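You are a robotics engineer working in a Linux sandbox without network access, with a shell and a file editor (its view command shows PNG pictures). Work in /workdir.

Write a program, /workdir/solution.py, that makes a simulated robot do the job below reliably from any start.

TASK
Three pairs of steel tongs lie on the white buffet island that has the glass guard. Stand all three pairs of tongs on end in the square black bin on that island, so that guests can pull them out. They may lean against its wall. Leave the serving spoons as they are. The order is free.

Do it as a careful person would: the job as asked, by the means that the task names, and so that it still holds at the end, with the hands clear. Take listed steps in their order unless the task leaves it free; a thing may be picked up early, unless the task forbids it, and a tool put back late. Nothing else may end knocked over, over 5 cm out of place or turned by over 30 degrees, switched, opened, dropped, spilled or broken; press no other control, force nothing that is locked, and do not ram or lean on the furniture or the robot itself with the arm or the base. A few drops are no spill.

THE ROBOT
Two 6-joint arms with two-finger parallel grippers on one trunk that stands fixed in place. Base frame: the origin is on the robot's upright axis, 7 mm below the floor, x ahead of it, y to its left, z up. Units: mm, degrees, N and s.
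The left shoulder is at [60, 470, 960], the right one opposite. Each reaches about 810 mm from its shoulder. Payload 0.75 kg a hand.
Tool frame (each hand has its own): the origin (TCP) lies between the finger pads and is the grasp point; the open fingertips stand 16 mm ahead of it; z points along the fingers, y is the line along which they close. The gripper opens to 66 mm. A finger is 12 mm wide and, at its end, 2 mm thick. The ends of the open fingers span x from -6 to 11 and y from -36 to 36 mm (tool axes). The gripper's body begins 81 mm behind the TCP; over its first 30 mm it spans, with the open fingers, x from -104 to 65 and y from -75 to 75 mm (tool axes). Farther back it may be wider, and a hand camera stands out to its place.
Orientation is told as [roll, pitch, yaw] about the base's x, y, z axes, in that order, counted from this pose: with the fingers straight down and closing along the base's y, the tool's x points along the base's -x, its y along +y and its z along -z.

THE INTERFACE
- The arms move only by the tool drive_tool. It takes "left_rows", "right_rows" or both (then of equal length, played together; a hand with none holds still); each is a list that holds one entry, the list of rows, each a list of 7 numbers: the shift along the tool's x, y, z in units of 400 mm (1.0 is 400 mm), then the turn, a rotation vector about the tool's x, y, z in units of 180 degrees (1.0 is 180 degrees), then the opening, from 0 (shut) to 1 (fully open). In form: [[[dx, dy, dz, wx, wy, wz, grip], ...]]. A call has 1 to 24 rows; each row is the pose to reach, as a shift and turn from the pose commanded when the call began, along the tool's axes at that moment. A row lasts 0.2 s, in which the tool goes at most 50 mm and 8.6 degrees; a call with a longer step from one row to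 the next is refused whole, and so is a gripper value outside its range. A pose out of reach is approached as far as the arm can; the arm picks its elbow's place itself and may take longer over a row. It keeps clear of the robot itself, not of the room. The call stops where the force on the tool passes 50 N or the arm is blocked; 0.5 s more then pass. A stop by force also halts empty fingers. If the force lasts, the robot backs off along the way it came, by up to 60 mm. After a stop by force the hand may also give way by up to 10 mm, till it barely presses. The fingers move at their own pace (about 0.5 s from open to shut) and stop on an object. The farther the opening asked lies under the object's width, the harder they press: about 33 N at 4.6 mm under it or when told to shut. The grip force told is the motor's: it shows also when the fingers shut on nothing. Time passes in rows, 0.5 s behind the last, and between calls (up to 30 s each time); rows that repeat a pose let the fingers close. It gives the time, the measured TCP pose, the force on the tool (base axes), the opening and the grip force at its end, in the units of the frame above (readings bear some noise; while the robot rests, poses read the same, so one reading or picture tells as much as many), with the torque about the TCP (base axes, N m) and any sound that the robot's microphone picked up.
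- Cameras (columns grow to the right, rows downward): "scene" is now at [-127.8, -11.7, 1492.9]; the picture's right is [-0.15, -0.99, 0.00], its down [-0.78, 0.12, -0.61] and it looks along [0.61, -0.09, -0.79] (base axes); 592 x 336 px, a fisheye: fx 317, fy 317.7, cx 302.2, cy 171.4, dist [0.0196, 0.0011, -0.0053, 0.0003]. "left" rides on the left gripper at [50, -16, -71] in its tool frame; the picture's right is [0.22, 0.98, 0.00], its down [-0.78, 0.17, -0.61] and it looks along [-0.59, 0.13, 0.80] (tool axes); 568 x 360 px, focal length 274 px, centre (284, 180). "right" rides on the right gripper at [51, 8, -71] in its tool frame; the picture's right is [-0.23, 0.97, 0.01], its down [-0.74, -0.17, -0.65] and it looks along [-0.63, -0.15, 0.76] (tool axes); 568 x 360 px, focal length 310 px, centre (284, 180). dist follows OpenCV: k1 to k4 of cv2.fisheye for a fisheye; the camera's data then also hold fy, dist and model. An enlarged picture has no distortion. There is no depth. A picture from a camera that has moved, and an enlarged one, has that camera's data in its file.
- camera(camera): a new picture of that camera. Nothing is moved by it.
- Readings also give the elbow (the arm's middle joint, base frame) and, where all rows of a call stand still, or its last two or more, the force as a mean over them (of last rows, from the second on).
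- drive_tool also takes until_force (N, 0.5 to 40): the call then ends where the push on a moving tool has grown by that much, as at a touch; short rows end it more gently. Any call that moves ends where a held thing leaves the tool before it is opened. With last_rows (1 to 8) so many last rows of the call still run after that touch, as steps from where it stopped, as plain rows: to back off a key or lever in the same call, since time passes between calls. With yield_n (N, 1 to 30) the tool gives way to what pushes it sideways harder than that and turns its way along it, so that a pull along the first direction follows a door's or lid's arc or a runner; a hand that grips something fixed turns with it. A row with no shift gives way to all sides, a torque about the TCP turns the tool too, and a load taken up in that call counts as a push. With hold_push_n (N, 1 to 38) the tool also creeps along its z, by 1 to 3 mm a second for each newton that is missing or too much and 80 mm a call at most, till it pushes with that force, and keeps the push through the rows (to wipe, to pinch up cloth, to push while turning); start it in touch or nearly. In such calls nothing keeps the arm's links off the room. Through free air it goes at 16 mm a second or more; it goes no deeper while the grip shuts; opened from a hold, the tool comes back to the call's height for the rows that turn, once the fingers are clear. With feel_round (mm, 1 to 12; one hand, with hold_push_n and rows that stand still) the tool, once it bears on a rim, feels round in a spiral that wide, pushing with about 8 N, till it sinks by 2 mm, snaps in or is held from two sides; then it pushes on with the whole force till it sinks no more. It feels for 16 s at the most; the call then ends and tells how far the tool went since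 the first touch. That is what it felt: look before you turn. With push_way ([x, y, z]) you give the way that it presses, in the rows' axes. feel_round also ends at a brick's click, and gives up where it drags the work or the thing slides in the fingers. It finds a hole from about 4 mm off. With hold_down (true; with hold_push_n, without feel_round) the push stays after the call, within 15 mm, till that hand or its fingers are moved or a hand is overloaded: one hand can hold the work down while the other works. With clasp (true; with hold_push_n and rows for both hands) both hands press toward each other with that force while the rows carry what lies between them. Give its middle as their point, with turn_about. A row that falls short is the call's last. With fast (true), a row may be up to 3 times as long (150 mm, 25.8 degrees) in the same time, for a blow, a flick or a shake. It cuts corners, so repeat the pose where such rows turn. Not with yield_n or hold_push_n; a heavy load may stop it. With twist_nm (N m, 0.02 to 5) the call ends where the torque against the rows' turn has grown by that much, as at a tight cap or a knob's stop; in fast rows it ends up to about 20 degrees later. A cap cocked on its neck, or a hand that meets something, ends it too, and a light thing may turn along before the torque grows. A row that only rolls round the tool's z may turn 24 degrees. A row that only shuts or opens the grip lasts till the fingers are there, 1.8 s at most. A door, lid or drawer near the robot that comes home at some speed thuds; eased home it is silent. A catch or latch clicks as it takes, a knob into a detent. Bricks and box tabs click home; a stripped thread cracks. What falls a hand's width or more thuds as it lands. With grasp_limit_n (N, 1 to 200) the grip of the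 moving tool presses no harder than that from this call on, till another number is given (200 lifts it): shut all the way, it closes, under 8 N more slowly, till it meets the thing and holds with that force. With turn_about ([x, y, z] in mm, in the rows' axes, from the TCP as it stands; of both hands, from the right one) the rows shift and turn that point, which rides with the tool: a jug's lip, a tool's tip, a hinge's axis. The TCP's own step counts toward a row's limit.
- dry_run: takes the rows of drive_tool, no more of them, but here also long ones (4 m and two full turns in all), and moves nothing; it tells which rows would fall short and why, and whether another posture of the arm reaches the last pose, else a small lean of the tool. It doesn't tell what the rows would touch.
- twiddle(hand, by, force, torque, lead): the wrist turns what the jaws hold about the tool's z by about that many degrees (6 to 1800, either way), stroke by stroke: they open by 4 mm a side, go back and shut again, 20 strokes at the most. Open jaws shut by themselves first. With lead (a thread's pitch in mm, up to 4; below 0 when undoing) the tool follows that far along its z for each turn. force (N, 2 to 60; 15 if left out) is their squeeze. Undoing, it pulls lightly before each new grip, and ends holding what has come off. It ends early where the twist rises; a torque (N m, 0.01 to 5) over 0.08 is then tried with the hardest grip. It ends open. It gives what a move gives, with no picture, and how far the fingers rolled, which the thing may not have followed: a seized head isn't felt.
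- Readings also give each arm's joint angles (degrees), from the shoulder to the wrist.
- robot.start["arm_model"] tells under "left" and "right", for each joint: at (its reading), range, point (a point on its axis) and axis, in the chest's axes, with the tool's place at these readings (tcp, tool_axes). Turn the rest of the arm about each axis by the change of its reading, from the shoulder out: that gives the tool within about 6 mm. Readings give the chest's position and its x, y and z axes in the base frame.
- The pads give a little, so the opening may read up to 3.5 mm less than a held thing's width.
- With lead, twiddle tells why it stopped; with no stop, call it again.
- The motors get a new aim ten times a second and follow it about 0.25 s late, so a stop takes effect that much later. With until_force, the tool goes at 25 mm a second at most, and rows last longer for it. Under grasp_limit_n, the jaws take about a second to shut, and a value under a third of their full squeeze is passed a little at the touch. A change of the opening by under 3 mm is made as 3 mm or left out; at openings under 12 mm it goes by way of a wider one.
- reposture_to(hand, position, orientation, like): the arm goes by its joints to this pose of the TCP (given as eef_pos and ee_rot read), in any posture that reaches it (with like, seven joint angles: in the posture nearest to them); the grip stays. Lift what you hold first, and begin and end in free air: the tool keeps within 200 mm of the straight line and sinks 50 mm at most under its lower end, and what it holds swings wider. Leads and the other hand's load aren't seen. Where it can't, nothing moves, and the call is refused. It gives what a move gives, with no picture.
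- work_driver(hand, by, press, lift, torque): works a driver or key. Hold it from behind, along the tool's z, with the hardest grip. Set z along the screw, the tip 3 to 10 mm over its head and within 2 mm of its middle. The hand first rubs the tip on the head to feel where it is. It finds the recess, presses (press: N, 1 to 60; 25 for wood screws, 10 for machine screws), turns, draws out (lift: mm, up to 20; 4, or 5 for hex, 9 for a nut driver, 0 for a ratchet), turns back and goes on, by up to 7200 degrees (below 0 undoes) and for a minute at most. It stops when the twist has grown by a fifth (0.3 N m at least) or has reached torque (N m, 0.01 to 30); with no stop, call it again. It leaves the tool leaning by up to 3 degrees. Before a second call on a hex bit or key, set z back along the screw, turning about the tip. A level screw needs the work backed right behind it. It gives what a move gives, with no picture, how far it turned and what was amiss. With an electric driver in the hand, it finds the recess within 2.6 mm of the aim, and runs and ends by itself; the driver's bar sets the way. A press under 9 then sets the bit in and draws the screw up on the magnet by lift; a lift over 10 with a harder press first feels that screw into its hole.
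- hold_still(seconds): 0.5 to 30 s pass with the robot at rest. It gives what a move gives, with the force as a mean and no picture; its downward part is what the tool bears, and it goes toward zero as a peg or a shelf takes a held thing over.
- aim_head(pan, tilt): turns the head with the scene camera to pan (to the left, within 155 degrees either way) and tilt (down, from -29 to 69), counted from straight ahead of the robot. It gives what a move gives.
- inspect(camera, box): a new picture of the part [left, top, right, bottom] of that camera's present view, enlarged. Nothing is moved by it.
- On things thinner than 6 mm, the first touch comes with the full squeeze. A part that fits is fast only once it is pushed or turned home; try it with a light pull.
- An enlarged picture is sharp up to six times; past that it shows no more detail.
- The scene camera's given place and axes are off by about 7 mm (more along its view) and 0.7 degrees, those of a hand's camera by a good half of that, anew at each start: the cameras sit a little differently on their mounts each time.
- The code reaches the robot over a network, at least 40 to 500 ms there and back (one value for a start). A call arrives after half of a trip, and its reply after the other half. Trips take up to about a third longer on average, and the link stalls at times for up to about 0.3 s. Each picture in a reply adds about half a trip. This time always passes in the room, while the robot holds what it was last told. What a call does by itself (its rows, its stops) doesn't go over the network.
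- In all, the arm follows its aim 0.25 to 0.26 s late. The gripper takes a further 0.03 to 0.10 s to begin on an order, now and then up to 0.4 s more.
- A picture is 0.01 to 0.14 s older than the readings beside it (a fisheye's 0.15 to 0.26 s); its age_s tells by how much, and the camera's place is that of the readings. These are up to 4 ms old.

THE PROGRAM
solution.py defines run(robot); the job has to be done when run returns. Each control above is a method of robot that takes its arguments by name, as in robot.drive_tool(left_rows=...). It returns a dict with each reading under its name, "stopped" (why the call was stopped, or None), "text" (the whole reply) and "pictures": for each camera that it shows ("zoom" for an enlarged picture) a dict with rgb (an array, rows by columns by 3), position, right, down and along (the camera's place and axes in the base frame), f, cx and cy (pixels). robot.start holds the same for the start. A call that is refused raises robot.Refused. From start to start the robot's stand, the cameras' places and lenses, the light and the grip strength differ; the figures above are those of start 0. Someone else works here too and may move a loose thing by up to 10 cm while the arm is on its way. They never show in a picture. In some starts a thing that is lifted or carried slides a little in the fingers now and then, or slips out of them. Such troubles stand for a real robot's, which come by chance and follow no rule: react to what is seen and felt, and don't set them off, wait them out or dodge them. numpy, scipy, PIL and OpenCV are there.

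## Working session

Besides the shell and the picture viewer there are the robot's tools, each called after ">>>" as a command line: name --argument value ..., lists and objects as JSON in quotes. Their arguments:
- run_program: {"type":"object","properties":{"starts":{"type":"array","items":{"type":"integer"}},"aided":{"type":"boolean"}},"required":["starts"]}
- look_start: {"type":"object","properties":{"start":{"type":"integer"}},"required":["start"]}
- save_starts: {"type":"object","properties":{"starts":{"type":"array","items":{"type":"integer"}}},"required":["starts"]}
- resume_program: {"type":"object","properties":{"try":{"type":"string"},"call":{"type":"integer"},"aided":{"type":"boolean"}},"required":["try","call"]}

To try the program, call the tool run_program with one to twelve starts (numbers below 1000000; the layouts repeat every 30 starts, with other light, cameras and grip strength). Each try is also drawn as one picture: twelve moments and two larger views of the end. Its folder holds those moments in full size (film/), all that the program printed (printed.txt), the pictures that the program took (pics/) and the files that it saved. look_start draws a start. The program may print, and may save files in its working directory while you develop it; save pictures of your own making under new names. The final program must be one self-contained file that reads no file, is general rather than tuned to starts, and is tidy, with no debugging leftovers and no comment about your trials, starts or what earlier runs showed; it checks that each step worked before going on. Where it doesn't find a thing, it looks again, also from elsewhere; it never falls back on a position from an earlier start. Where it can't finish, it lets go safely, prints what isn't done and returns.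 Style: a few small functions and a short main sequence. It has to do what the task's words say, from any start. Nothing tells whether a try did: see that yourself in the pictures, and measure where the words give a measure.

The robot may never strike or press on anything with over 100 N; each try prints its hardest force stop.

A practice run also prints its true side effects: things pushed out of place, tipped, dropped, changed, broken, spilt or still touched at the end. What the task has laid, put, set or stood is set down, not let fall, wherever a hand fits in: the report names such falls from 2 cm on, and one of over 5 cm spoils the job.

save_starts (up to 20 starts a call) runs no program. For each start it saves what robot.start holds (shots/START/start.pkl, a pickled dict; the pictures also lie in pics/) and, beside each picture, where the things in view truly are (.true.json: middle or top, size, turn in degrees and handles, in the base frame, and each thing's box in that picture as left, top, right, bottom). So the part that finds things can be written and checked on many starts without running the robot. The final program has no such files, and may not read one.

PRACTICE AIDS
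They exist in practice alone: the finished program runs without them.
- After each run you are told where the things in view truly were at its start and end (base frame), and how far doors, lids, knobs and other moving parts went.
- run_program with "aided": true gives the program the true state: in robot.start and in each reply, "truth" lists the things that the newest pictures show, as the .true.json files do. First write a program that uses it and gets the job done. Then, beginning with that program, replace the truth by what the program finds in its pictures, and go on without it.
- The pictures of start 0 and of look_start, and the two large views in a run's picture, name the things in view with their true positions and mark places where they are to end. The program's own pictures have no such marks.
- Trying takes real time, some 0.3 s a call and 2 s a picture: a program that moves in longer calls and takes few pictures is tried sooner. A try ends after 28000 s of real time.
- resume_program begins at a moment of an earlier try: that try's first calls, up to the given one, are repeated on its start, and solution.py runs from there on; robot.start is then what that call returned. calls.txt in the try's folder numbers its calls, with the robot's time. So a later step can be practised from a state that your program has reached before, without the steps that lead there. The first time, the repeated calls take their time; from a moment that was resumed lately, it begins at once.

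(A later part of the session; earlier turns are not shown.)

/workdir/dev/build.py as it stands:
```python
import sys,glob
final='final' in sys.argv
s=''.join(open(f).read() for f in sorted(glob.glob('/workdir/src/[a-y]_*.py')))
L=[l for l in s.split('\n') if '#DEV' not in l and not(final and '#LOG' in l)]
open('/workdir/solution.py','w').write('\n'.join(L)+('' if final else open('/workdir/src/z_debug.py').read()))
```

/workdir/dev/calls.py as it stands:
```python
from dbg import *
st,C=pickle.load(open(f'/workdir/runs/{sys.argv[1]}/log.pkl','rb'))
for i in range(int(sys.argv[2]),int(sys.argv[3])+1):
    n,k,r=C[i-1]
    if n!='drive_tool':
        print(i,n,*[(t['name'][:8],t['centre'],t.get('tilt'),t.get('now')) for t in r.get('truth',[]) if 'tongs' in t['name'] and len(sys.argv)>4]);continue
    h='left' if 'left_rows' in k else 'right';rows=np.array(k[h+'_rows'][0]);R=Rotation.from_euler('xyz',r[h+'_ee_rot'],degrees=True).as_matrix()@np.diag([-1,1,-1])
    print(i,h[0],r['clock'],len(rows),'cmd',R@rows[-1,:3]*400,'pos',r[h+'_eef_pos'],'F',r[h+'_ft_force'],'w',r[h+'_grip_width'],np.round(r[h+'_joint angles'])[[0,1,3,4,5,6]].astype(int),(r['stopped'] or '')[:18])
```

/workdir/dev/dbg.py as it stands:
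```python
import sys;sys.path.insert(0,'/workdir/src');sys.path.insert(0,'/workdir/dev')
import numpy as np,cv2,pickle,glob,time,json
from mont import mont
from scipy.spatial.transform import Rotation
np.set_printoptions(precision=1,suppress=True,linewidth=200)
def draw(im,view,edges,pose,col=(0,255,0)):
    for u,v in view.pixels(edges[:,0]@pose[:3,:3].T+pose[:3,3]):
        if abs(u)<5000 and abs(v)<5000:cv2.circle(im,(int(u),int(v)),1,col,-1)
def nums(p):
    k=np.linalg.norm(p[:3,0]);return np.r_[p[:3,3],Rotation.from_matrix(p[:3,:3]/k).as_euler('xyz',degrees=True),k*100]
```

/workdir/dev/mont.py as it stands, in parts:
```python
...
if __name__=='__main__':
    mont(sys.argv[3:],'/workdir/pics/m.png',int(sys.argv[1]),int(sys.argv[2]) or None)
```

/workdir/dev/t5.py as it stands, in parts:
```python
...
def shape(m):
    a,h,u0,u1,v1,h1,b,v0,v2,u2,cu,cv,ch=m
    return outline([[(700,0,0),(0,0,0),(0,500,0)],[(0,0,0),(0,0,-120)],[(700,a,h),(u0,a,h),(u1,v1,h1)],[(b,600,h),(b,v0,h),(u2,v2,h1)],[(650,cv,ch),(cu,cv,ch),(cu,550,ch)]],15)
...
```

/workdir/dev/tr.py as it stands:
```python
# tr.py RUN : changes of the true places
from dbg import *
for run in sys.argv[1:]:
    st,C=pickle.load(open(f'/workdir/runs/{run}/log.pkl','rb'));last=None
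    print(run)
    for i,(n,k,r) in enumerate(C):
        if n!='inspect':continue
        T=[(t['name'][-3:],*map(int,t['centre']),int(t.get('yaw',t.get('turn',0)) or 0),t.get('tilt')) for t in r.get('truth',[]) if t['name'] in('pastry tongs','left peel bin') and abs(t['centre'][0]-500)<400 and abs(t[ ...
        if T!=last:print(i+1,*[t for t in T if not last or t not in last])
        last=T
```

>>> run_program --starts '[120,121,122,123,124,125,126,127,128,129,130,131]'

```text
start 120: the program ran to its end; ended at 482 s after 241 calls; force stops 0; side effects: peel bin left was pushed out of place; peel bin left hangs over the edge; picture: runs/019_start120/film.png
truly, at the start (base frame, mm): pastry tongs middle [427.0, -192.0, 920.0], turned 45.0 degrees; left peel bin middle [541.0, -285.0, 969.0], turned -44.0 degrees; pastry tongs middle [518.0, -127.0, 920.0], turned 45.0 degrees; pastry tongs middle [653.0, -146.0, 920.0], turned 45.0 degrees; tongs arm middle [441.0, -155.0, 921.0], turned to -0.0 degrees (shut 0.0, open 16.0); tongs arm middle [532.0, -90.0, 921.0], turned to -0.0 degrees (shut 0.0, open 16.0)
truly, at the end (base frame, mm): pastry tongs middle [465.0, -279.0, 991.0], turned -22.0 degrees; left peel bin middle [478.0, -330.0, 969.0], turned -21.0 degrees; pastry tongs middle [491.0, -323.0, 991.0], turned 156.0 degrees; pastry tongs middle [479.0, -348.0, 991.0], turned 156.0 degrees; tongs arm middle [450.0, -335.0, 976.0], turned to 3.0 degrees (shut 0.0, open 16.0); tongs arm middle [458.0, -309.0, 975.0], turned to -0.0 degrees (shut 0.0, open 16.0); tongs arm middle [498.0, -292.0, 975.0], turned to -0.0 degrees (shut 0.0, open 16.0)
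truly, parts that move: tongs arm turns from 0 (shut) to 16 (open) degrees: -0 at the start, -0 to -0 on the way, -0 at the end; tongs arm turns from 0 (shut) to 16 (open) degrees: -0 at the start, -0 to -0 on the way, -0 at the end; tongs arm turns from 0 (shut) to 16 (open) degrees: -0 at the start, -0 to -0 on the way, -0 at the end; tongs arm turns from 0 (shut) to 16 (open) degrees: -0 at the start, -0 to -0 on the way, -0 at the end; tongs arm turns from 0 (shut) to 16 (open) degrees: -0 at the start, -0 to -0 on the way, -0 at the end; tongs arm turns from 0 (shut) to 16 (open) degrees: -0 at the start, -0 to -0 on the way, -0 at the end; tongs arm turns from 0 (shut) to 16 (open) degrees: -0 at the start, -0 to -0 on the way, -0 at the end; tongs arm turns from 0 (shut) to 16 (open) degrees: -0 at the start, -0 to -0 on the way, -0 at the end
A step has to be done again: the tongs have slipped out.

start 121: the program ran to its end; ended at 364 s after 211 calls; force stops 0; side effects: none; picture: runs/019_start121/film.png
truly, at the start (base frame, mm): pastry tongs middle [399.0, 108.0, 925.0], turned 48.0 degrees; left peel bin middle [533.0, 6.0, 979.0], turned -38.0 degrees; pastry tongs middle [511.0, 158.0, 925.0], turned 48.0 degrees; pastry tongs middle [647.0, 146.0, 925.0], turned 48.0 degrees; tongs arm middle [413.0, 150.0, 926.0], turned to -0.0 degrees (shut 0.0, open 16.0); tongs arm middle [525.0, 200.0, 926.0], turned to -0.0 degrees (shut 0.0, open 16.0)
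truly, at the end (base frame, mm): pastry tongs middle [555.0, 20.0, 1004.0], turned 143.0 degrees; left peel bin middle [533.0, 5.0, 979.0], turned -38.0 degrees; pastry tongs middle [536.0, 0.0, 1004.0], turned 143.0 degrees; pastry tongs middle [517.0, -21.0, 1005.0], turned 143.0 degrees
truly, parts that move: tongs arm turns from 0 (shut) to 16 (open) degrees: -0 at the start, -0 to -0 on the way, -0 at the end; tongs arm turns from 0 (shut) to 16 (open) degrees: -0 at the start, -0 to -0 on the way, -0 at the end; tongs arm turns from 0 (shut) to 16 (open) degrees: -0 at the start, -0 to -0 on the way, -0 at the end; tongs arm turns from 0 (shut) to 16 (open) degrees: -0 at the start, -0 to -0 on the way, -0 at the end; tongs arm turns from 0 (shut) to 16 (open) degrees: -0 at the start, -0 to -0 on the way, -0 at the end; tongs arm turns from 0 (shut) to 16 (open) degrees: -0 at the start, -0 to -0 on the way, -0 at the end; tongs arm turns from 0 (shut) to 16 (open) degrees: -0 at the start, -0 to -0 on the way, -0 at the end; tongs arm turns from 0 (shut) to 16 (open) degrees: -0 at the start, -0 to -0 on the way, -0 at the end
A step has to be done again: the paddle has slipped out.

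start 122: the program ran to its end; ended at 357 s after 186 calls; force stops 0; side effects: none; picture: runs/019_start122/film.png
truly, at the start (base frame, mm): pastry tongs middle [393.0, 117.0, 903.0], turned 38.0 degrees; left peel bin middle [489.0, 12.0, 952.0], turned -55.0 degrees; pastry tongs middle [491.0, 171.0, 903.0], turned 38.0 degrees; pastry tongs middle [622.0, 135.0, 903.0], turned 38.0 degrees; tongs arm middle [411.0, 152.0, 905.0], turned to -0.0 degrees (shut 0.0, open 16.0); tongs arm middle [509.0, 205.0, 905.0], turned to -0.0 degrees (shut 0.0, open 16.0)
truly, at the end (base frame, mm): pastry tongs middle [526.0, 32.0, 974.0], turned 143.0 degrees; left peel bin middle [489.0, 12.0, 952.0], turned -55.0 degrees; pastry tongs middle [500.0, -3.0, 974.0], turned 110.0 degrees; pastry tongs middle [470.0, -1.0, 974.0], turned 117.0 degrees
truly, parts that move: tongs arm turns from 0 (shut) to 16 (open) degrees: -0 at the start, -0 to -0 on the way, -0 at the end; tongs arm turns from 0 (shut) to 16 (open) degrees: -0 at the start, -0 to -0 on the way, -0 at the end; tongs arm turns from 0 (shut) to 16 (open) degrees: -0 at the start, -0 to -0 on the way, -0 at the end; tongs arm turns from 0 (shut) to 16 (open) degrees: -0 at the start, -0 to -0 on the way, -0 at the end; tongs arm turns from 0 (shut) to 16 (open) degrees: -0 at the start, -0 to -0 on the way, -0 at the end; tongs arm turns from 0 (shut) to 16 (open) degrees: -0 at the start, -0 to -0 on the way, -0 at the end; tongs arm turns from 0 (shut) to 16 (open) degrees: -0 at the start, -0 to -0 on the way, -0 at the end; tongs arm turns from 0 (shut) to 16 (open) degrees: -0 at the start, -0 to -0 on the way, -0 at the end

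start 123: the program ran to its end; ended at 401 s after 216 calls; force stops 0; side effects: island tongs on the floor; picture: runs/019_start123/film.png
truly, at the start (base frame, mm): pastry tongs middle [423.0, 82.0, 914.0], turned 42.0 degrees; left peel bin middle [544.0, -32.0, 969.0], turned -49.0 degrees; pastry tongs middle [538.0, 118.0, 914.0], turned 42.0 degrees; pastry tongs middle [671.0, 90.0, 914.0], turned 42.0 degrees; tongs arm middle [441.0, 122.0, 915.0], turned to -0.0 degrees (shut 0.0, open 16.0)
truly, at the end (base frame, mm): left peel bin middle [544.0, -32.0, 969.0], turned -49.0 degrees; pastry tongs middle [590.0, -35.0, 994.0], turned 127.0 degrees; pastry tongs middle [566.0, -50.0, 994.0], turned 127.0 degrees
truly, parts that move: tongs arm turns from 0 (shut) to 16 (open) degrees: -0 at the start, -0 to -0 on the way, -0 at the end; tongs arm turns from 0 (shut) to 16 (open) degrees: -0 at the start, -0 to -0 on the way, -0 at the end; tongs arm turns from 0 (shut) to 16 (open) degrees: -0 at the start, -0 to -0 on the way, -0 at the end; tongs arm turns from 0 (shut) to 16 (open) degrees: -0 at the start, -0 to -0 on the way, -0 at the end; tongs arm turns from 0 (shut) to 16 (open) degrees: -0 at the start, -0 to -0 on the way, -0 at the end; tongs arm turns from 0 (shut) to 16 (open) degrees: -0 at the start, -0 to -0 on the way, -0 at the end; tongs arm turns from 0 (shut) to 16 (open) degrees: -0 at the start, -0 to -0 on the way, -0 at the end; tongs arm turns from 0 (shut) to 16 (open) degrees: -0 at the start, -0 to -0 on the way, -0 at the end
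A step has to be done again: the paddle has slipped out.
A step has to be done again: the paddle has slipped out.
A step has to be done again: the tongs can't be made out in the hand.
Not done: 1 of the 3 pairs of tongs aren't in the bin; they can't be reached.

start 124: the program ran to its end; ended at 331 s after 184 calls; force stops 0; side effects: none; picture: runs/019_start124/film.png
truly, at the start (base frame, mm): pastry tongs middle [412.0, 153.0, 922.0], turned 49.0 degrees; left peel bin middle [524.0, 42.0, 973.0], turned -47.0 degrees; pastry tongs middle [495.0, 202.0, 922.0], turned 49.0 degrees; pastry tongs middle [631.0, 192.0, 922.0], turned 49.0 degrees; tongs arm middle [424.0, 192.0, 924.0], turned to -0.0 degrees (shut 0.0, open 16.0); tongs arm middle [507.0, 242.0, 924.0], turned to -0.0 degrees (shut 0.0, open 16.0)
truly, at the end (base frame, mm): pastry tongs middle [564.0, 49.0, 996.0], turned 131.0 degrees; left peel bin middle [524.0, 42.0, 973.0], turned -47.0 degrees; pastry tongs middle [541.0, 32.0, 996.0], turned 130.0 degrees; pastry tongs middle [517.0, 16.0, 997.0], turned 128.0 degrees
truly, parts that move: tongs arm turns from 0 (shut) to 16 (open) degrees: -0 at the start, -0 to -0 on the way, -0 at the end; tongs arm turns from 0 (shut) to 16 (open) degrees: -0 at the start, -0 to -0 on the way, -0 at the end; tongs arm turns from 0 (shut) to 16 (open) degrees: -0 at the start, -0 to -0 on the way, -0 at the end; tongs arm turns from 0 (shut) to 16 (open) degrees: -0 at the start, -0 to -0 on the way, -0 at the end; tongs arm turns from 0 (shut) to 16 (open) degrees: -0 at the start, -0 to -0 on the way, -0 at the end; tongs arm turns from 0 (shut) to 16 (open) degrees: -0 at the start, -0 to -0 on the way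, -0 at the end; tongs arm turns from 0 (shut) to 16 (open) degrees: -0 at the start, -0 to -0 on the way, -0 at the end; tongs arm turns from 0 (shut) to 16 (open) degrees: -0 at the start, -0 to -0 on the way, -0 at the end

start 125: the program ran to its end; ended at 328 s after 179 calls; force stops 0; side effects: none; picture: runs/019_start125/film.png
truly, at the start (base frame, mm): pastry tongs middle [436.0, 86.0, 909.0], turned 38.0 degrees; left peel bin middle [532.0, -30.0, 961.0], turned -52.0 degrees; pastry tongs middle [544.0, 126.0, 909.0], turned 38.0 degrees; pastry tongs middle [678.0, 92.0, 909.0], turned 37.0 degrees; tongs arm middle [455.0, 122.0, 910.0], turned to -0.0 degrees (shut 0.0, open 16.0); tongs arm middle [564.0, 163.0, 910.0], turned to -0.0 degrees (shut 0.0, open 16.0)
truly, at the end (base frame, mm): pastry tongs middle [569.0, -23.0, 984.0], turned 127.0 degrees; left peel bin middle [532.0, -30.0, 961.0], turned -52.0 degrees; pastry tongs middle [544.0, -39.0, 984.0], turned 125.0 degrees; pastry tongs middle [519.0, -61.0, 984.0], turned 128.0 degrees
truly, parts that move: tongs arm turns from 0 (shut) to 16 (open) degrees: -0 at the start, -0 to -0 on the way, -0 at the end; tongs arm turns from 0 (shut) to 16 (open) degrees: -0 at the start, -0 to -0 on the way, -0 at the end; tongs arm turns from 0 (shut) to 16 (open) degrees: -0 at the start, -0 to -0 on the way, -0 at the end; tongs arm turns from 0 (shut) to 16 (open) degrees: -0 at the start, -0 to -0 on the way, -0 at the end; tongs arm turns from 0 (shut) to 16 (open) degrees: -0 at the start, -0 to -0 on the way, -0 at the end; tongs arm turns from 0 (shut) to 16 (open) degrees: -0 at the start, -0 to -0 on the way, -0 at the end; tongs arm turns from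 0 (shut) to 16 (open) degrees: -0 at the start, -0 to -0 on the way, -0 at the end; tongs arm turns from 0 (shut) to 16 (open) degrees: -0 at the start, -0 to -0 on the way, -0 at the end

start 126: the program ran to its end; ended at 405 s after 187 calls; force stops 0; side effects: none; picture: runs/019_start126/film.png
truly, at the start (base frame, mm): pastry tongs middle [437.0, 34.0, 916.0], turned 47.0 degrees; left peel bin middle [543.0, -67.0, 964.0], turned -41.0 degrees; pastry tongs middle [517.0, 95.0, 916.0], turned 47.0 degrees; pastry tongs middle [652.0, 78.0, 916.0], turned 47.0 degrees
truly, at the end (base frame, mm): pastry tongs middle [578.0, -47.0, 986.0], turned 142.0 degrees; left peel bin middle [543.0, -67.0, 964.0], turned -41.0 degrees; pastry tongs middle [561.0, -66.0, 986.0], turned 142.0 degrees; pastry tongs middle [540.0, -87.0, 986.0], turned 146.0 degrees
truly, parts that move: tongs arm turns from 0 (shut) to 16 (open) degrees: -0 at the start, -0 to -0 on the way, -0 at the end; tongs arm turns from 0 (shut) to 16 (open) degrees: -0 at the start, -0 to -0 on the way, -0 at the end; tongs arm turns from 0 (shut) to 16 (open) degrees: -0 at the start, -0 to -0 on the way, -0 at the end; tongs arm turns from 0 (shut) to 16 (open) degrees: -0 at the start, -0 to -0 on the way, -0 at the end; tongs arm turns from 0 (shut) to 16 (open) degrees: -0 at the start, -0 to -0 on the way, -0 at the end; tongs arm turns from 0 (shut) to 16 (open) degrees: -0 at the start, -0 to -0 on the way, -0 at the end; tongs arm turns from 0 (shut) to 16 (open) degrees: -0 at the start, -0 to -0 on the way, -0 at the end; tongs arm turns from 0 (shut) to 16 (open) degrees: -0 at the start, -0 to -0 on the way, -0 at the end

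start 127: the program ran to its end; ended at 375 s after 206 calls; force stops 0; side effects: none; picture: runs/019_start127/film.png
truly, at the start (base frame, mm): pastry tongs middle [426.0, -212.0, 919.0], turned 6.0 degrees; left peel bin middle [426.0, -371.0, 972.0], turned -92.0 degrees; pastry tongs middle [492.0, -255.0, 919.0], turned 9.0 degrees; pastry tongs middle [603.0, -357.0, 919.0], turned 3.0 degrees; tongs arm middle [463.0, -191.0, 921.0], turned to -0.0 degrees (shut 0.0, open 16.0); tongs arm middle [527.0, -233.0, 921.0], turned to -0.0 degrees (shut 0.0, open 16.0)
truly, at the end (base frame, mm): pastry tongs middle [469.0, -409.0, 996.0], turned 115.0 degrees; left peel bin middle [426.0, -371.0, 972.0], turned -92.0 degrees; pastry tongs middle [441.0, -416.0, 996.0], turned 101.0 degrees; pastry tongs middle [409.0, -371.0, 996.0], turned 102.0 degrees; tongs arm middle [435.0, -384.0, 980.0], turned to 4.0 degrees (shut 0.0, open 16.0); tongs arm middle [401.0, -333.0, 979.0], turned to -0.0 degrees (shut 0.0, open 16.0); tongs arm middle [453.0, -373.0, 979.0], turned to -0.0 degrees (shut 0.0, open 16.0)
truly, parts that move: tongs arm turns from 0 (shut) to 16 (open) degrees: -0 at the start, -0 to -0 on the way, -0 at the end; tongs arm turns from 0 (shut) to 16 (open) degrees: -0 at the start, -0 to -0 on the way, -0 at the end; tongs arm turns from 0 (shut) to 16 (open) degrees: -0 at the start, -0 to -0 on the way, -0 at the end; tongs arm turns from 0 (shut) to 16 (open) degrees: -0 at the start, -0 to -0 on the way, -0 at the end; tongs arm turns from 0 (shut) to 16 (open) degrees: -0 at the start, -0 to -0 on the way, -0 at the end; tongs arm turns from 0 (shut) to 16 (open) degrees: -0 at the start, -0 to -0 on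 the way, -0 at the end; tongs arm turns from 0 (shut) to 16 (open) degrees: -0 at the start, -0 to -0 on the way, -0 at the end; tongs arm turns from 0 (shut) to 16 (open) degrees: -0 at the start, -0 to -0 on the way, -0 at the end

start 128: the program ran to its end; ended at 340 s after 179 calls; force stops 0; side effects: none; picture: runs/019_start128/film.png
truly, at the start (base frame, mm): pastry tongs middle [441.0, 76.0, 907.0], turned 46.0 degrees; left peel bin middle [549.0, -13.0, 956.0], turned -31.0 degrees; pastry tongs middle [523.0, 136.0, 907.0], turned 46.0 degrees; pastry tongs middle [658.0, 117.0, 907.0], turned 46.0 degrees; tongs arm middle [454.0, 113.0, 908.0], turned to -0.0 degrees (shut 0.0, open 16.0); tongs arm middle [536.0, 173.0, 908.0], turned to -0.0 degrees (shut 0.0, open 16.0)
truly, at the end (base frame, mm): pastry tongs middle [580.0, 13.0, 977.0], turned 147.0 degrees; left peel bin middle [549.0, -13.0, 956.0], turned -31.0 degrees; pastry tongs middle [563.0, -10.0, 978.0], turned 146.0 degrees; pastry tongs middle [554.0, -42.0, 977.0], turned 143.0 degrees
truly, parts that move: tongs arm turns from 0 (shut) to 16 (open) degrees: -0 at the start, -0 to -0 on the way, -0 at the end; tongs arm turns from 0 (shut) to 16 (open) degrees: -0 at the start, -0 to -0 on the way, -0 at the end; tongs arm turns from 0 (shut) to 16 (open) degrees: -0 at the start, -0 to -0 on the way, -0 at the end; tongs arm turns from 0 (shut) to 16 (open) degrees: -0 at the start, -0 to -0 on the way, -0 at the end; tongs arm turns from 0 (shut) to 16 (open) degrees: -0 at the start, -0 to -0 on the way, -0 at the end; tongs arm turns from 0 (shut) to 16 (open) degrees: -0 at the start, -0 to -0 on the way, -0 at the end; tongs arm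 turns from 0 (shut) to 16 (open) degrees: -0 at the start, -0 to -0 on the way, -0 at the end; tongs arm turns from 0 (shut) to 16 (open) degrees: -0 at the start, -0 to -0 on the way, -0 at the end

start 129: the program ran to its end; ended at 369 s after 181 calls; force stops 0; side effects: none; picture: runs/019_start129/film.png
truly, at the start (base frame, mm): pastry tongs middle [427.0, 50.0, 907.0], turned 38.0 degrees; left peel bin middle [517.0, -60.0, 954.0], turned -61.0 degrees; pastry tongs middle [513.0, 98.0, 907.0], turned 39.0 degrees; pastry tongs middle [645.0, 63.0, 907.0], turned 39.0 degrees
truly, at the end (base frame, mm): pastry tongs middle [546.0, -49.0, 975.0], turned 126.0 degrees; left peel bin middle [517.0, -60.0, 954.0], turned -61.0 degrees; pastry tongs middle [525.0, -61.0, 976.0], turned 126.0 degrees; pastry tongs middle [503.0, -93.0, 975.0], turned 111.0 degrees
truly, parts that move: tongs arm turns from 0 (shut) to 16 (open) degrees: -0 at the start, -0 to -0 on the way, -0 at the end; tongs arm turns from 0 (shut) to 16 (open) degrees: -0 at the start, -0 to -0 on the way, -0 at the end; tongs arm turns from 0 (shut) to 16 (open) degrees: -0 at the start, -0 to -0 on the way, -0 at the end; tongs arm turns from 0 (shut) to 16 (open) degrees: -0 at the start, -0 to -0 on the way, -0 at the end; tongs arm turns from 0 (shut) to 16 (open) degrees: -0 at the start, -0 to -0 on the way, -0 at the end; tongs arm turns from 0 (shut) to 16 (open) degrees: -0 at the start, -0 to -0 on the way, -0 at the end; tongs arm turns from 0 (shut) to 16 (open) degrees: -0 at the start, -0 to -0 on the way, -0 at the end; tongs arm turns from 0 (shut) to 16 (open) degrees: -0 at the start, -0 to -0 on the way, -0 at the end

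start 130: the program ran to its end; ended at 328 s after 188 calls; force stops 0; side effects: none; picture: runs/019_start130/film.png
truly, at the start (base frame, mm): pastry tongs middle [422.0, 22.0, 909.0], turned 46.0 degrees; left peel bin middle [556.0, -88.0, 964.0], turned -41.0 degrees; pastry tongs middle [534.0, 67.0, 909.0], turned 46.0 degrees; pastry tongs middle [669.0, 48.0, 909.0], turned 45.0 degrees
truly, at the end (base frame, mm): pastry tongs middle [600.0, -74.0, 989.0], turned 137.0 degrees; left peel bin middle [556.0, -88.0, 964.0], turned -41.0 degrees; pastry tongs middle [577.0, -94.0, 989.0], turned 142.0 degrees; pastry tongs middle [543.0, -115.0, 989.0], turned 138.0 degrees
truly, parts that move: tongs arm turns from 0 (shut) to 16 (open) degrees: -0 at the start, -0 to -0 on the way, -0 at the end; tongs arm turns from 0 (shut) to 16 (open) degrees: -0 at the start, -0 to -0 on the way, -0 at the end; tongs arm turns from 0 (shut) to 16 (open) degrees: -0 at the start, -0 to -0 on the way, -0 at the end; tongs arm turns from 0 (shut) to 16 (open) degrees: -0 at the start, -0 to -0 on the way, -0 at the end; tongs arm turns from 0 (shut) to 16 (open) degrees: -0 at the start, -0 to -0 on the way, -0 at the end; tongs arm turns from 0 (shut) to 16 (open) degrees: -0 at the start, -0 to -0 on the way, -0 at the end; tongs arm turns from 0 (shut) to 16 (open) degrees: -0 at the start, -0 to -0 on the way, -0 at the end; tongs arm turns from 0 (shut) to 16 (open) degrees: -0 at the start, -0 to -0 on the way, -0 at the end

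start 131: the program ran to its end; ended at 336 s after 192 calls; force stops 0; side effects: none; picture: runs/019_start131/film.png
truly, at the start (base frame, mm): pastry tongs middle [432.0, 151.0, 913.0], turned 42.0 degrees; left peel bin middle [532.0, 36.0, 964.0], turned -35.0 degrees; pastry tongs middle [521.0, 191.0, 913.0], turned 42.0 degrees; pastry tongs middle [654.0, 164.0, 913.0], turned 42.0 degrees; tongs arm middle [449.0, 189.0, 914.0], turned to -0.0 degrees (shut 0.0, open 16.0); tongs arm middle [538.0, 229.0, 914.0], turned to -0.0 degrees (shut 0.0, open 16.0)
truly, at the end (base frame, mm): pastry tongs middle [567.0, 48.0, 986.0], turned 138.0 degrees; left peel bin middle [530.0, 32.0, 964.0], turned -34.0 degrees; pastry tongs middle [548.0, 23.0, 986.0], turned 132.0 degrees; pastry tongs middle [514.0, 14.0, 986.0], turned 135.0 degrees
truly, parts that move: tongs arm turns from 0 (shut) to 16 (open) degrees: -0 at the start, -0 to -0 on the way, -0 at the end; tongs arm turns from 0 (shut) to 16 (open) degrees: -0 at the start, -0 to -0 on the way, -0 at the end; tongs arm turns from 0 (shut) to 16 (open) degrees: -0 at the start, -0 to -0 on the way, -0 at the end; tongs arm turns from 0 (shut) to 16 (open) degrees: -0 at the start, -0 to -0 on the way, -0 at the end; tongs arm turns from 0 (shut) to 16 (open) degrees: -0 at the start, -0 to -0 on the way, -0 at the end; tongs arm turns from 0 (shut) to 16 (open) degrees: -0 at the start, -0 to -0 on the way, -0 at the end; tongs arm turns from 0 (shut) to 16 (open) degrees: -0 at the start, -0 to -0 on the way, -0 at the end; tongs arm turns from 0 (shut) to 16 (open) degrees: -0 at the start, -0 to -0 on the way, -0 at the end
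A step has to be done again: the paddle has slipped out.
```

```bash
cd /workdir/dev; python3 build.py; cp ../solution.py /tmp/dbg_sol.py; python3 build.py final; cp ../solution.py /workdir/final_v2.py; python3 build.py
```

```text
(no output)
```

>>> run_program --starts '[120,123]' --aided true

```text
start 120: the program ran to its end; ended at 443 s after 221 calls; force stops 0; side effects: none; picture: runs/020_start120/film.png
truly, at the start (base frame, mm): pastry tongs middle [427.0, -192.0, 920.0], turned 45.0 degrees; left peel bin middle [541.0, -285.0, 969.0], turned -44.0 degrees; pastry tongs middle [518.0, -127.0, 920.0], turned 45.0 degrees; pastry tongs middle [653.0, -146.0, 920.0], turned 45.0 degrees; tongs arm middle [441.0, -155.0, 921.0], turned to -0.0 degrees (shut 0.0, open 16.0); tongs arm middle [532.0, -90.0, 921.0], turned to -0.0 degrees (shut 0.0, open 16.0)
truly, at the end (base frame, mm): pastry tongs middle [498.0, -271.0, 991.0], turned 149.0 degrees; left peel bin middle [512.0, -311.0, 969.0], turned -29.0 degrees; pastry tongs middle [525.0, -314.0, 991.0], turned 148.0 degrees; pastry tongs middle [508.0, -282.0, 991.0], turned -31.0 degrees; tongs arm middle [500.0, -299.0, 976.0], turned to 4.6 degrees (shut 0.0, open 16.0); tongs arm middle [467.0, -253.0, 974.0], turned to -0.0 degrees (shut 0.0, open 16.0); tongs arm middle [539.0, -301.0, 975.0], turned to -0.0 degrees (shut 0.0, open 16.0)
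truly, parts that move: tongs arm turns from 0 (shut) to 16 (open) degrees: -0 at the start, -0 to -0 on the way, -0 at the end; tongs arm turns from 0 (shut) to 16 (open) degrees: -0 at the start, -0 to -0 on the way, -0 at the end; tongs arm turns from 0 (shut) to 16 (open) degrees: -0 at the start, -0 to -0 on the way, -0 at the end; tongs arm turns from 0 (shut) to 16 (open) degrees: -0 at the start, -0 to -0 on the way, -0 at the end; tongs arm turns from 0 (shut) to 16 (open) degrees: -0 at the start, -0 to -0 on the way, -0 at the end; tongs arm turns from 0 (shut) to 16 (open) degrees: -0 at the start, -0 to -0 on the way, -0 at the end; tongs arm turns from 0 (shut) to 16 (open) degrees: -0 at the start, -0 to -0 on the way, -0 at the end; tongs arm turns from 0 (shut) to 16 (open) degrees: -0 at the start, -0 to -0 on the way, -0 at the end
A step has to be done again: the tongs have slipped out.
A step has to be done again: the paddle has slipped out.
Not done: 1 of the 3 pairs of tongs aren't in the bin; they weren't found.

start 123: the program ran to its end; ended at 388 s after 216 calls; force stops 0; side effects: none; picture: runs/020_start123/film.png
truly, at the start (base frame, mm): pastry tongs middle [423.0, 82.0, 914.0], turned 42.0 degrees; left peel bin middle [544.0, -32.0, 969.0], turned -49.0 degrees; pastry tongs middle [538.0, 118.0, 914.0], turned 42.0 degrees; pastry tongs middle [671.0, 90.0, 914.0], turned 42.0 degrees; tongs arm middle [441.0, 122.0, 915.0], turned to -0.0 degrees (shut 0.0, open 16.0)
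truly, at the end (base frame, mm): pastry tongs middle [585.0, -25.0, 994.0], turned 129.0 degrees; left peel bin middle [544.0, -32.0, 969.0], turned -49.0 degrees; pastry tongs middle [559.0, -54.0, 994.0], turned 119.0 degrees; pastry tongs middle [532.0, -66.0, 994.0], turned 119.0 degrees
truly, parts that move: tongs arm turns from 0 (shut) to 16 (open) degrees: -0 at the start, -0 to -0 on the way, -0 at the end; tongs arm turns from 0 (shut) to 16 (open) degrees: -0 at the start, -0 to -0 on the way, -0 at the end; tongs arm turns from 0 (shut) to 16 (open) degrees: -0 at the start, -0 to -0 on the way, -0 at the end; tongs arm turns from 0 (shut) to 16 (open) degrees: -0 at the start, -0 to -0 on the way, -0 at the end; tongs arm turns from 0 (shut) to 16 (open) degrees: -0 at the start, -0 to -0 on the way, -0 at the end; tongs arm turns from 0 (shut) to 16 (open) degrees: -0 at the start, -0 to -0 on the way, -0 at the end; tongs arm turns from 0 (shut) to 16 (open) degrees: -0 at the start, -0 to -0 on the way, -0 at the end; tongs arm turns from 0 (shut) to 16 (open) degrees: -0 at the start, -0 to -0 on the way, -0 at the end
A step has to be done again: the fingers haven't got the tongs.
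```

```bash
cd /workdir/dev; python3 rep.py '020_*'; python3 tr.py 020_start120; grep -E 'shift plan|direct|width' ../runs/020_start120/out.txt | cut -c1-90; sed -n '150,153p' ../runs/019_start123/calls.txt | cut -c1-300; ls ../runs/019_start123/pics/*.png | xargs -n1 basename | tr '\n' ' ' | sed 's/.png//g'
```

```text
020_start120 221 tilts [1, 3, 0] bin moves [(40, 2), (58, 43), (76, 6), (138, 2)] min: bin 0.25 sight 0.48 hand 1.15 looks 3 lowers 9
      40    ! S stopped in row 6 (right hand): the held thing left the tool; the commanded pose is now the measured one
      40 SETBACK the tongs have slipped out
      64 bin [508 -307 911 0 0 153 89] 0.55 moved 43
     102    ! S stopped in row 8 (left hand): the held thing left the tool; the commanded pose is now the measured one
     102 SETBACK the paddle has slipped out
     205 search right [597 -351 1108 180 -40 -21 100] 30
     211 search left [579 -224 1084 180 -70 -84 100] -267
     213 search right [608 -424 1104 180 -42 39 100] 30
     219 search left [519 -267 1084 180 -70 -24 100] -280
020_start123 216 tilts [0, 0, 2] bin moves [] min: bin 0.46 sight 0.69 hand 1.17 looks 3 lowers 10
     169    ! S stopped in row 3 (right hand): the held thing left the tool; the commanded pose is now the measured one
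     169 SETBACK the fingers haven't got the tongs
020_start120
7 ('ngs', 427, -192, 920, 45, 95) ('bin', 541, -285, 969, -44, 0) ('ngs', 518, -127, 920, 45, 95) ('ngs', 653, -146, 920, 45, 95)
27 ('ngs', 376, -104, 920, -14, 95)
44 ('ngs', 484, -157, 964, 29, 56) ('bin', 543, -286, 969, -45, 0) ('ngs', 518, -125, 920, 48, 95)
64 ('ngs', 329, -142, 920, 46, 95) ('bin', 509, -313, 969, -25, 0) ('ngs', 365, -129, 920, 37, 95) ('ngs', 348, -123, 935, -5, 89)
84 ('ngs', 545, 39, 920, -8, 95) ('bin', 515, -312, 969, -30, 0) ('ngs', 579, 6, 920, -7, 95) ('ngs', 570, 16, 936, -49, 87)
106 ('ngs', 487, 3, 920, -8, 95) ('ngs', 553, 0, 920, -22, 95) ('ngs', 452, -17, 920, 151, 95)
124 ('ngs', 507, -272, 1142, 147, 4) ('ngs', 517, -281, 1171, -33, 2)
137 ('ngs', 512, -275, 992, 150, 4) ('bin', 514, -312, 969, -30, 0) ('ngs', 524, -278, 1017, -30, 7)
142 ('ngs', 505, -287, 1133, 151, 3) ('bin', 512, -311, 969, -29, 0) ('ngs', 518, -291, 1158, -29, 5)
156 ('ngs', 496, -269, 991, 146, 1) ('ngs', 509, -274, 1009, -34, 4)
162 ('ngs', 489, -266, 990, 144, 4) ('ngs', 499, -275, 991, -36, 0)
183 ('ngs', 504, -322, 1164, 141, 14)
196 ('ngs', 492, -267, 990, 147, 4) ('ngs', 520, -312, 992, 139, 11) ('ngs', 502, -279, 991, -32, 0)
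203 ('ngs', 498, -271, 991, 149, 1) ('ngs', 525, -314, 991, 148, 3) ('ngs', 508, -282, 991, -31, 0)
  8 direct [-26 -120 -356]
  8 shift plan right [0 0 49 6 92 -23 -53 2] [23 17]
  8 shift plan left [0 0 62 43 95 -27 -56 2] [24 17]
 16 width 2.0
 27 direct [24 -136 -371]
 37 width 16
 44 direct [-133 -154 -370]
 44 shift plan right [0 40 42 2 156 77 -47 0] [4 11]
 44 shift plan left [-1 40 62 53 142 65 -57 2] [-1 16]
 44 shift plan right [1 5 62 -42 124 142 -35 0] [-1 9]
 44 shift plan left [-1 -40 62 30 108 80 -57 0] [3 17]
 44 shift plan right [0 23 58 9 246 225 -43 0] [4 11]
 55 width 1.8
 65 direct [-25 -7]
 65 shift plan right [1 9 43 16 -161 -130 -120 -1] [18 18]
 65 shift plan left [-1 11 42 38 -44 -289 -55 -2] [17 20]
 73 width 2.0
 85 direct [-71 -42]
 85 shift plan right [1 40 42 35 -42 122 -5 2] [-4 15]
 85 shift plan left [-1 37 48 0 -25 153 -21 1] [1 14]
 85 shift plan right [-1 38 43 -42 -63 69 -10 -2] [7 19]
 85 shift plan left [-1 36 62 14 -61 68 -6 -2] [11 19]
 98 width 1.8
106 direct [16 3 2]
117 width 16
164 direct [5]
176 width 16
221 direct []
150 266.6 s drive_tool
151 268.6 s drive_tool
152 270.7 s drive_tool
153 272.9 s drive_tool
000_left 000_right 000_scene 002_right 004_left 006_scene 007_zoom 008_zoom 011_zoom 012_left 014_left 025_zoom 029_zoom 030_left 032_left 042_zoom 043_zoom 047_zoom 048_left 051_left 072_zoom 073_zoom 077_zoom 078_right 081_right 097_right 098_zoom 114_zoom 120_zoom 121_zoom 125_zoom 126_left 128_left 151_zoom 152_zoom 156_zoom 157_right 159_right 172_right 173_zoom 203_zoom 204_zoom 208_zoom 209_right 211_right 224_right 225_zoom 238_zoom 245_zoom 246_zoom 249_right 
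```

```bash
cd /workdir/dev; cat mont.py; cat > pm.py <<'EOF'
# pm.py COLS WIDTH RUN name… : the run's own pictures side by side
import sys,cv2,numpy as np
c,w,run=int(sys.argv[1]),int(sys.argv[2]),sys.argv[3];T=[]
for n in sys.argv[4:]:
    im=cv2.imread(f'/workdir/runs/{run}/pics/{n}.png');k=w/max(im.shape[:2]);im=cv2.resize(im,None,fx=k,fy=k,interpolation=cv2.INTER_AREA)
    t=np.zeros((w,w,3),np.uint8);t[:im.shape[0],:im.shape[1]]=im[:w,:w];cv2.putText(t,n,(4,18),0,.6,(0,255,255),2);T.append(t)
T+=[T[0]*0]*(-len(T)%c)
cv2.imwrite('/workdir/pics/m.png',np.vstack([np.hstack(T[i:i+c]) for i in range(0,len(T),c)]))
EOF
python3 pm.py 4 390 019_start123 152_zoom 159_right 172_right 173_zoom 204_zoom 208_zoom 225_zoom 246_zoom; ls ../runs/019_start120/pics/*zoom.png | xargs -n1 basename | tr '\n' ' ' | sed 's/_zoom.png//g'
```

```text
import sys
from PIL import Image
def mont(fs,out,cols=3,w=None):
    ims=[Image.open(f).convert('RGB') if isinstance(f,str) else Image.fromarray(f) for f in fs]
    if w: ims=[i.resize((w,int(i.height*w/i.width))) for i in ims]
    W=max(i.width for i in ims);H=max(i.height for i in ims)
    rows=(len(ims)+cols-1)//cols
    m=Image.new('RGB',(W*min(cols,len(ims)),H*rows))
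    for k,i in enumerate(ims): m.paste(i,((k%cols)*W,(k//cols)*H))
    m.save(out)
if __name__=='__main__':
    mont(sys.argv[3:],'/workdir/pics/m.png',int(sys.argv[1]),int(sys.argv[2]) or None)
008 009 012 032 035 055 059 081 084 103 106 126 129 149 155 158 174 178 193 209 215 219 233 237 253 258 274 280 
```

View /workdir/pics/m.png

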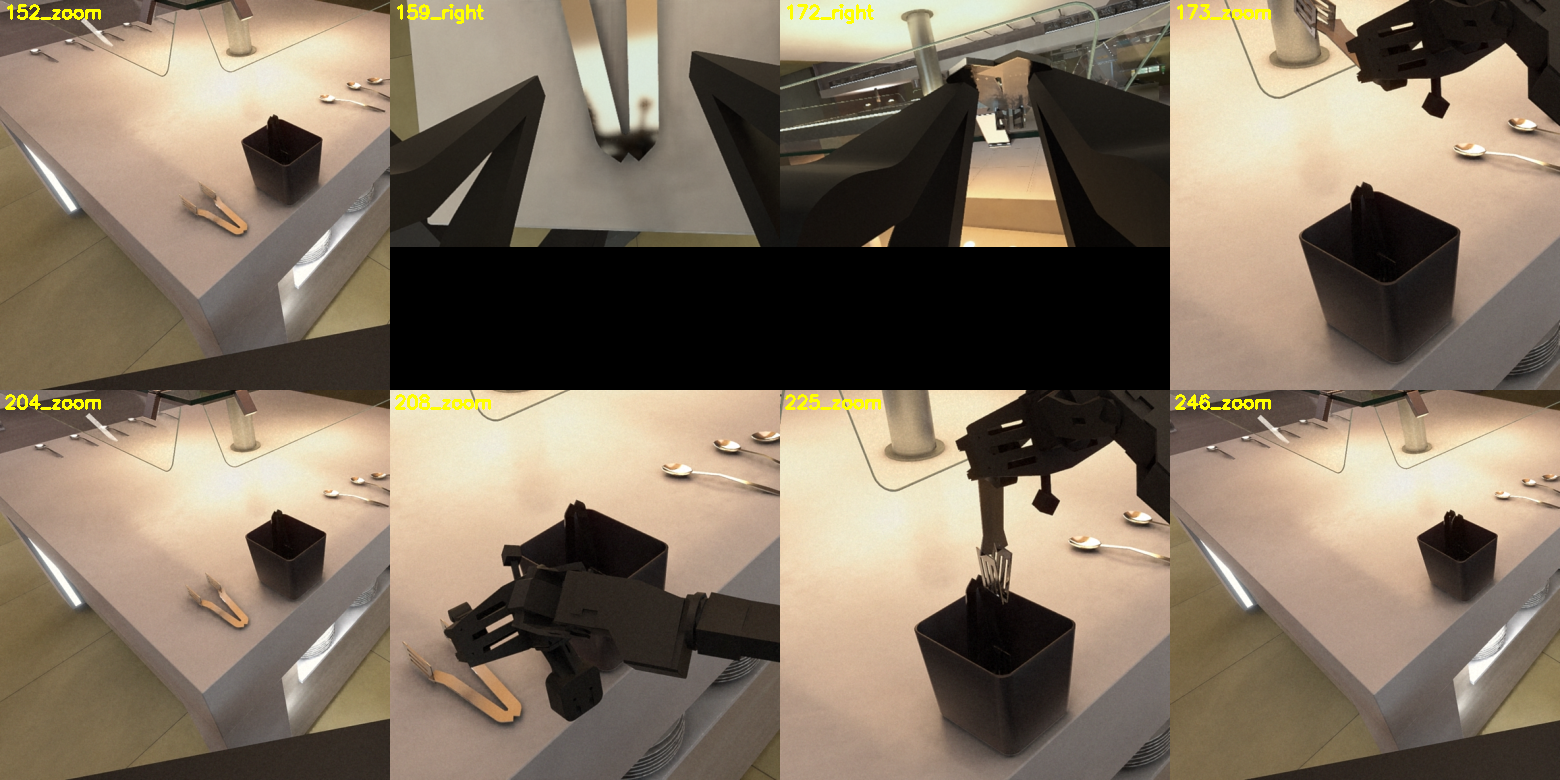

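```bash
cd /workdir/dev; python3 pm.py 4 390 019_start123 008_zoom 014_left 025_zoom 029_zoom 030_left 032_left 043_zoom 073_zoom; sed -n '8,38p' ../runs/019_start123/calls.txt | tr '\n' ';'; ls ../runs/019_start123/film
```

```text
8 6.0 s inspect;9 15.7 s drive_tool;10 15.8 s inspect;11 16.2 s camera;12 17.7 s drive_tool;13 17.8 s camera;14 19.0 s drive_tool;15 20.4 s drive_tool;16 21.4 s drive_tool;17 22.2 s drive_tool;18 23.9 s drive_tool;19 25.3 s drive_tool;20 27.4 s drive_tool;21 30.8 s drive_tool;22 30.9 s inspect;23 40.4 s drive_tool;24 41.2 s drive_tool;25 41.4 s inspect;26 41.8 s camera;27 43.0 s drive_tool;28 43.1 s camera;29 44.4 s drive_tool;30 45.8 s drive_tool;31 46.8 s drive_tool;32 48.5 s drive_tool;33 49.8 s drive_tool;34 51.6 s drive_tool;35 55.0 s drive_tool;36 55.1 s inspect;37 56.7 s inspect;38 64.1 s drive_tool;00_0s.png
01_27s.png
02_52s.png
03_75s.png
04_95s.png
05_124s.png
06_148s.png
07_188s.png
08_227s.png
09_281s.png
10_336s.png
11_401s.png
```

View /workdir/pics/m.png

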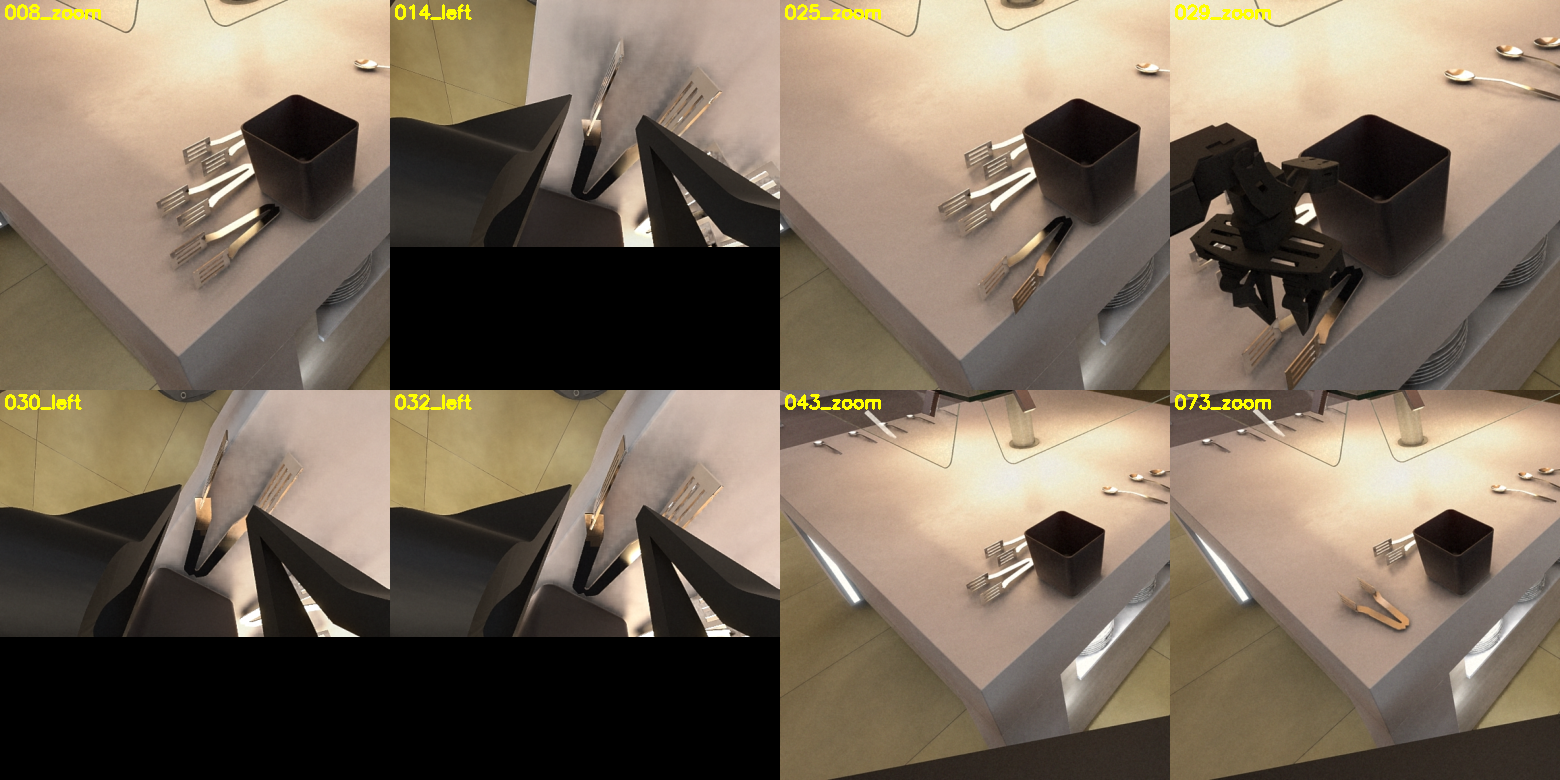

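```bash
cd /workdir/dev; python3 pm.py 4 390 019_start120 032_zoom 055_zoom 081_zoom 103_zoom 126_zoom 149_zoom 155_zoom 174_zoom; python3 calls.py 020_start120 37 41
```

```text
37 r 69.2 7 cmd [0. 0. 0.] pos [378.8, -166.6, 918.6] F [6.0, -0.6, 11.2] w 16.1 [ 33   8 117  44  36  98] 
38 r 70.9 3 cmd [-1.   3.  49.9] pos [369.8, -167.2, 944.4] F [0.0, -0.3, -9.1] w 16.1 [ 34   5 113  36  44 109] 
39 r 72.0 2 cmd [ 4.3  0.7 24.3] pos [373.3, -164.8, 967.9] F [-0.5, 1.8, -8.5] w 16.1 [ 33   3 112  36  44 109] 
40 r 75.4 22 cmd [  34.2 -119.2  272.3] pos [442.6, -169.7, 1109.3] F [3.3, 0.0, 2.9] w 0.0 [ 25  -2 102  52  42  77] stopped in row 6 (
41 r 76.7 2 cmd [0. 0. 0.] pos [442.5, -170.0, 1108.8] F [-3.1, -0.2, -2.0] w 44.7 [ 25  -2 102  52  42  77] 
```

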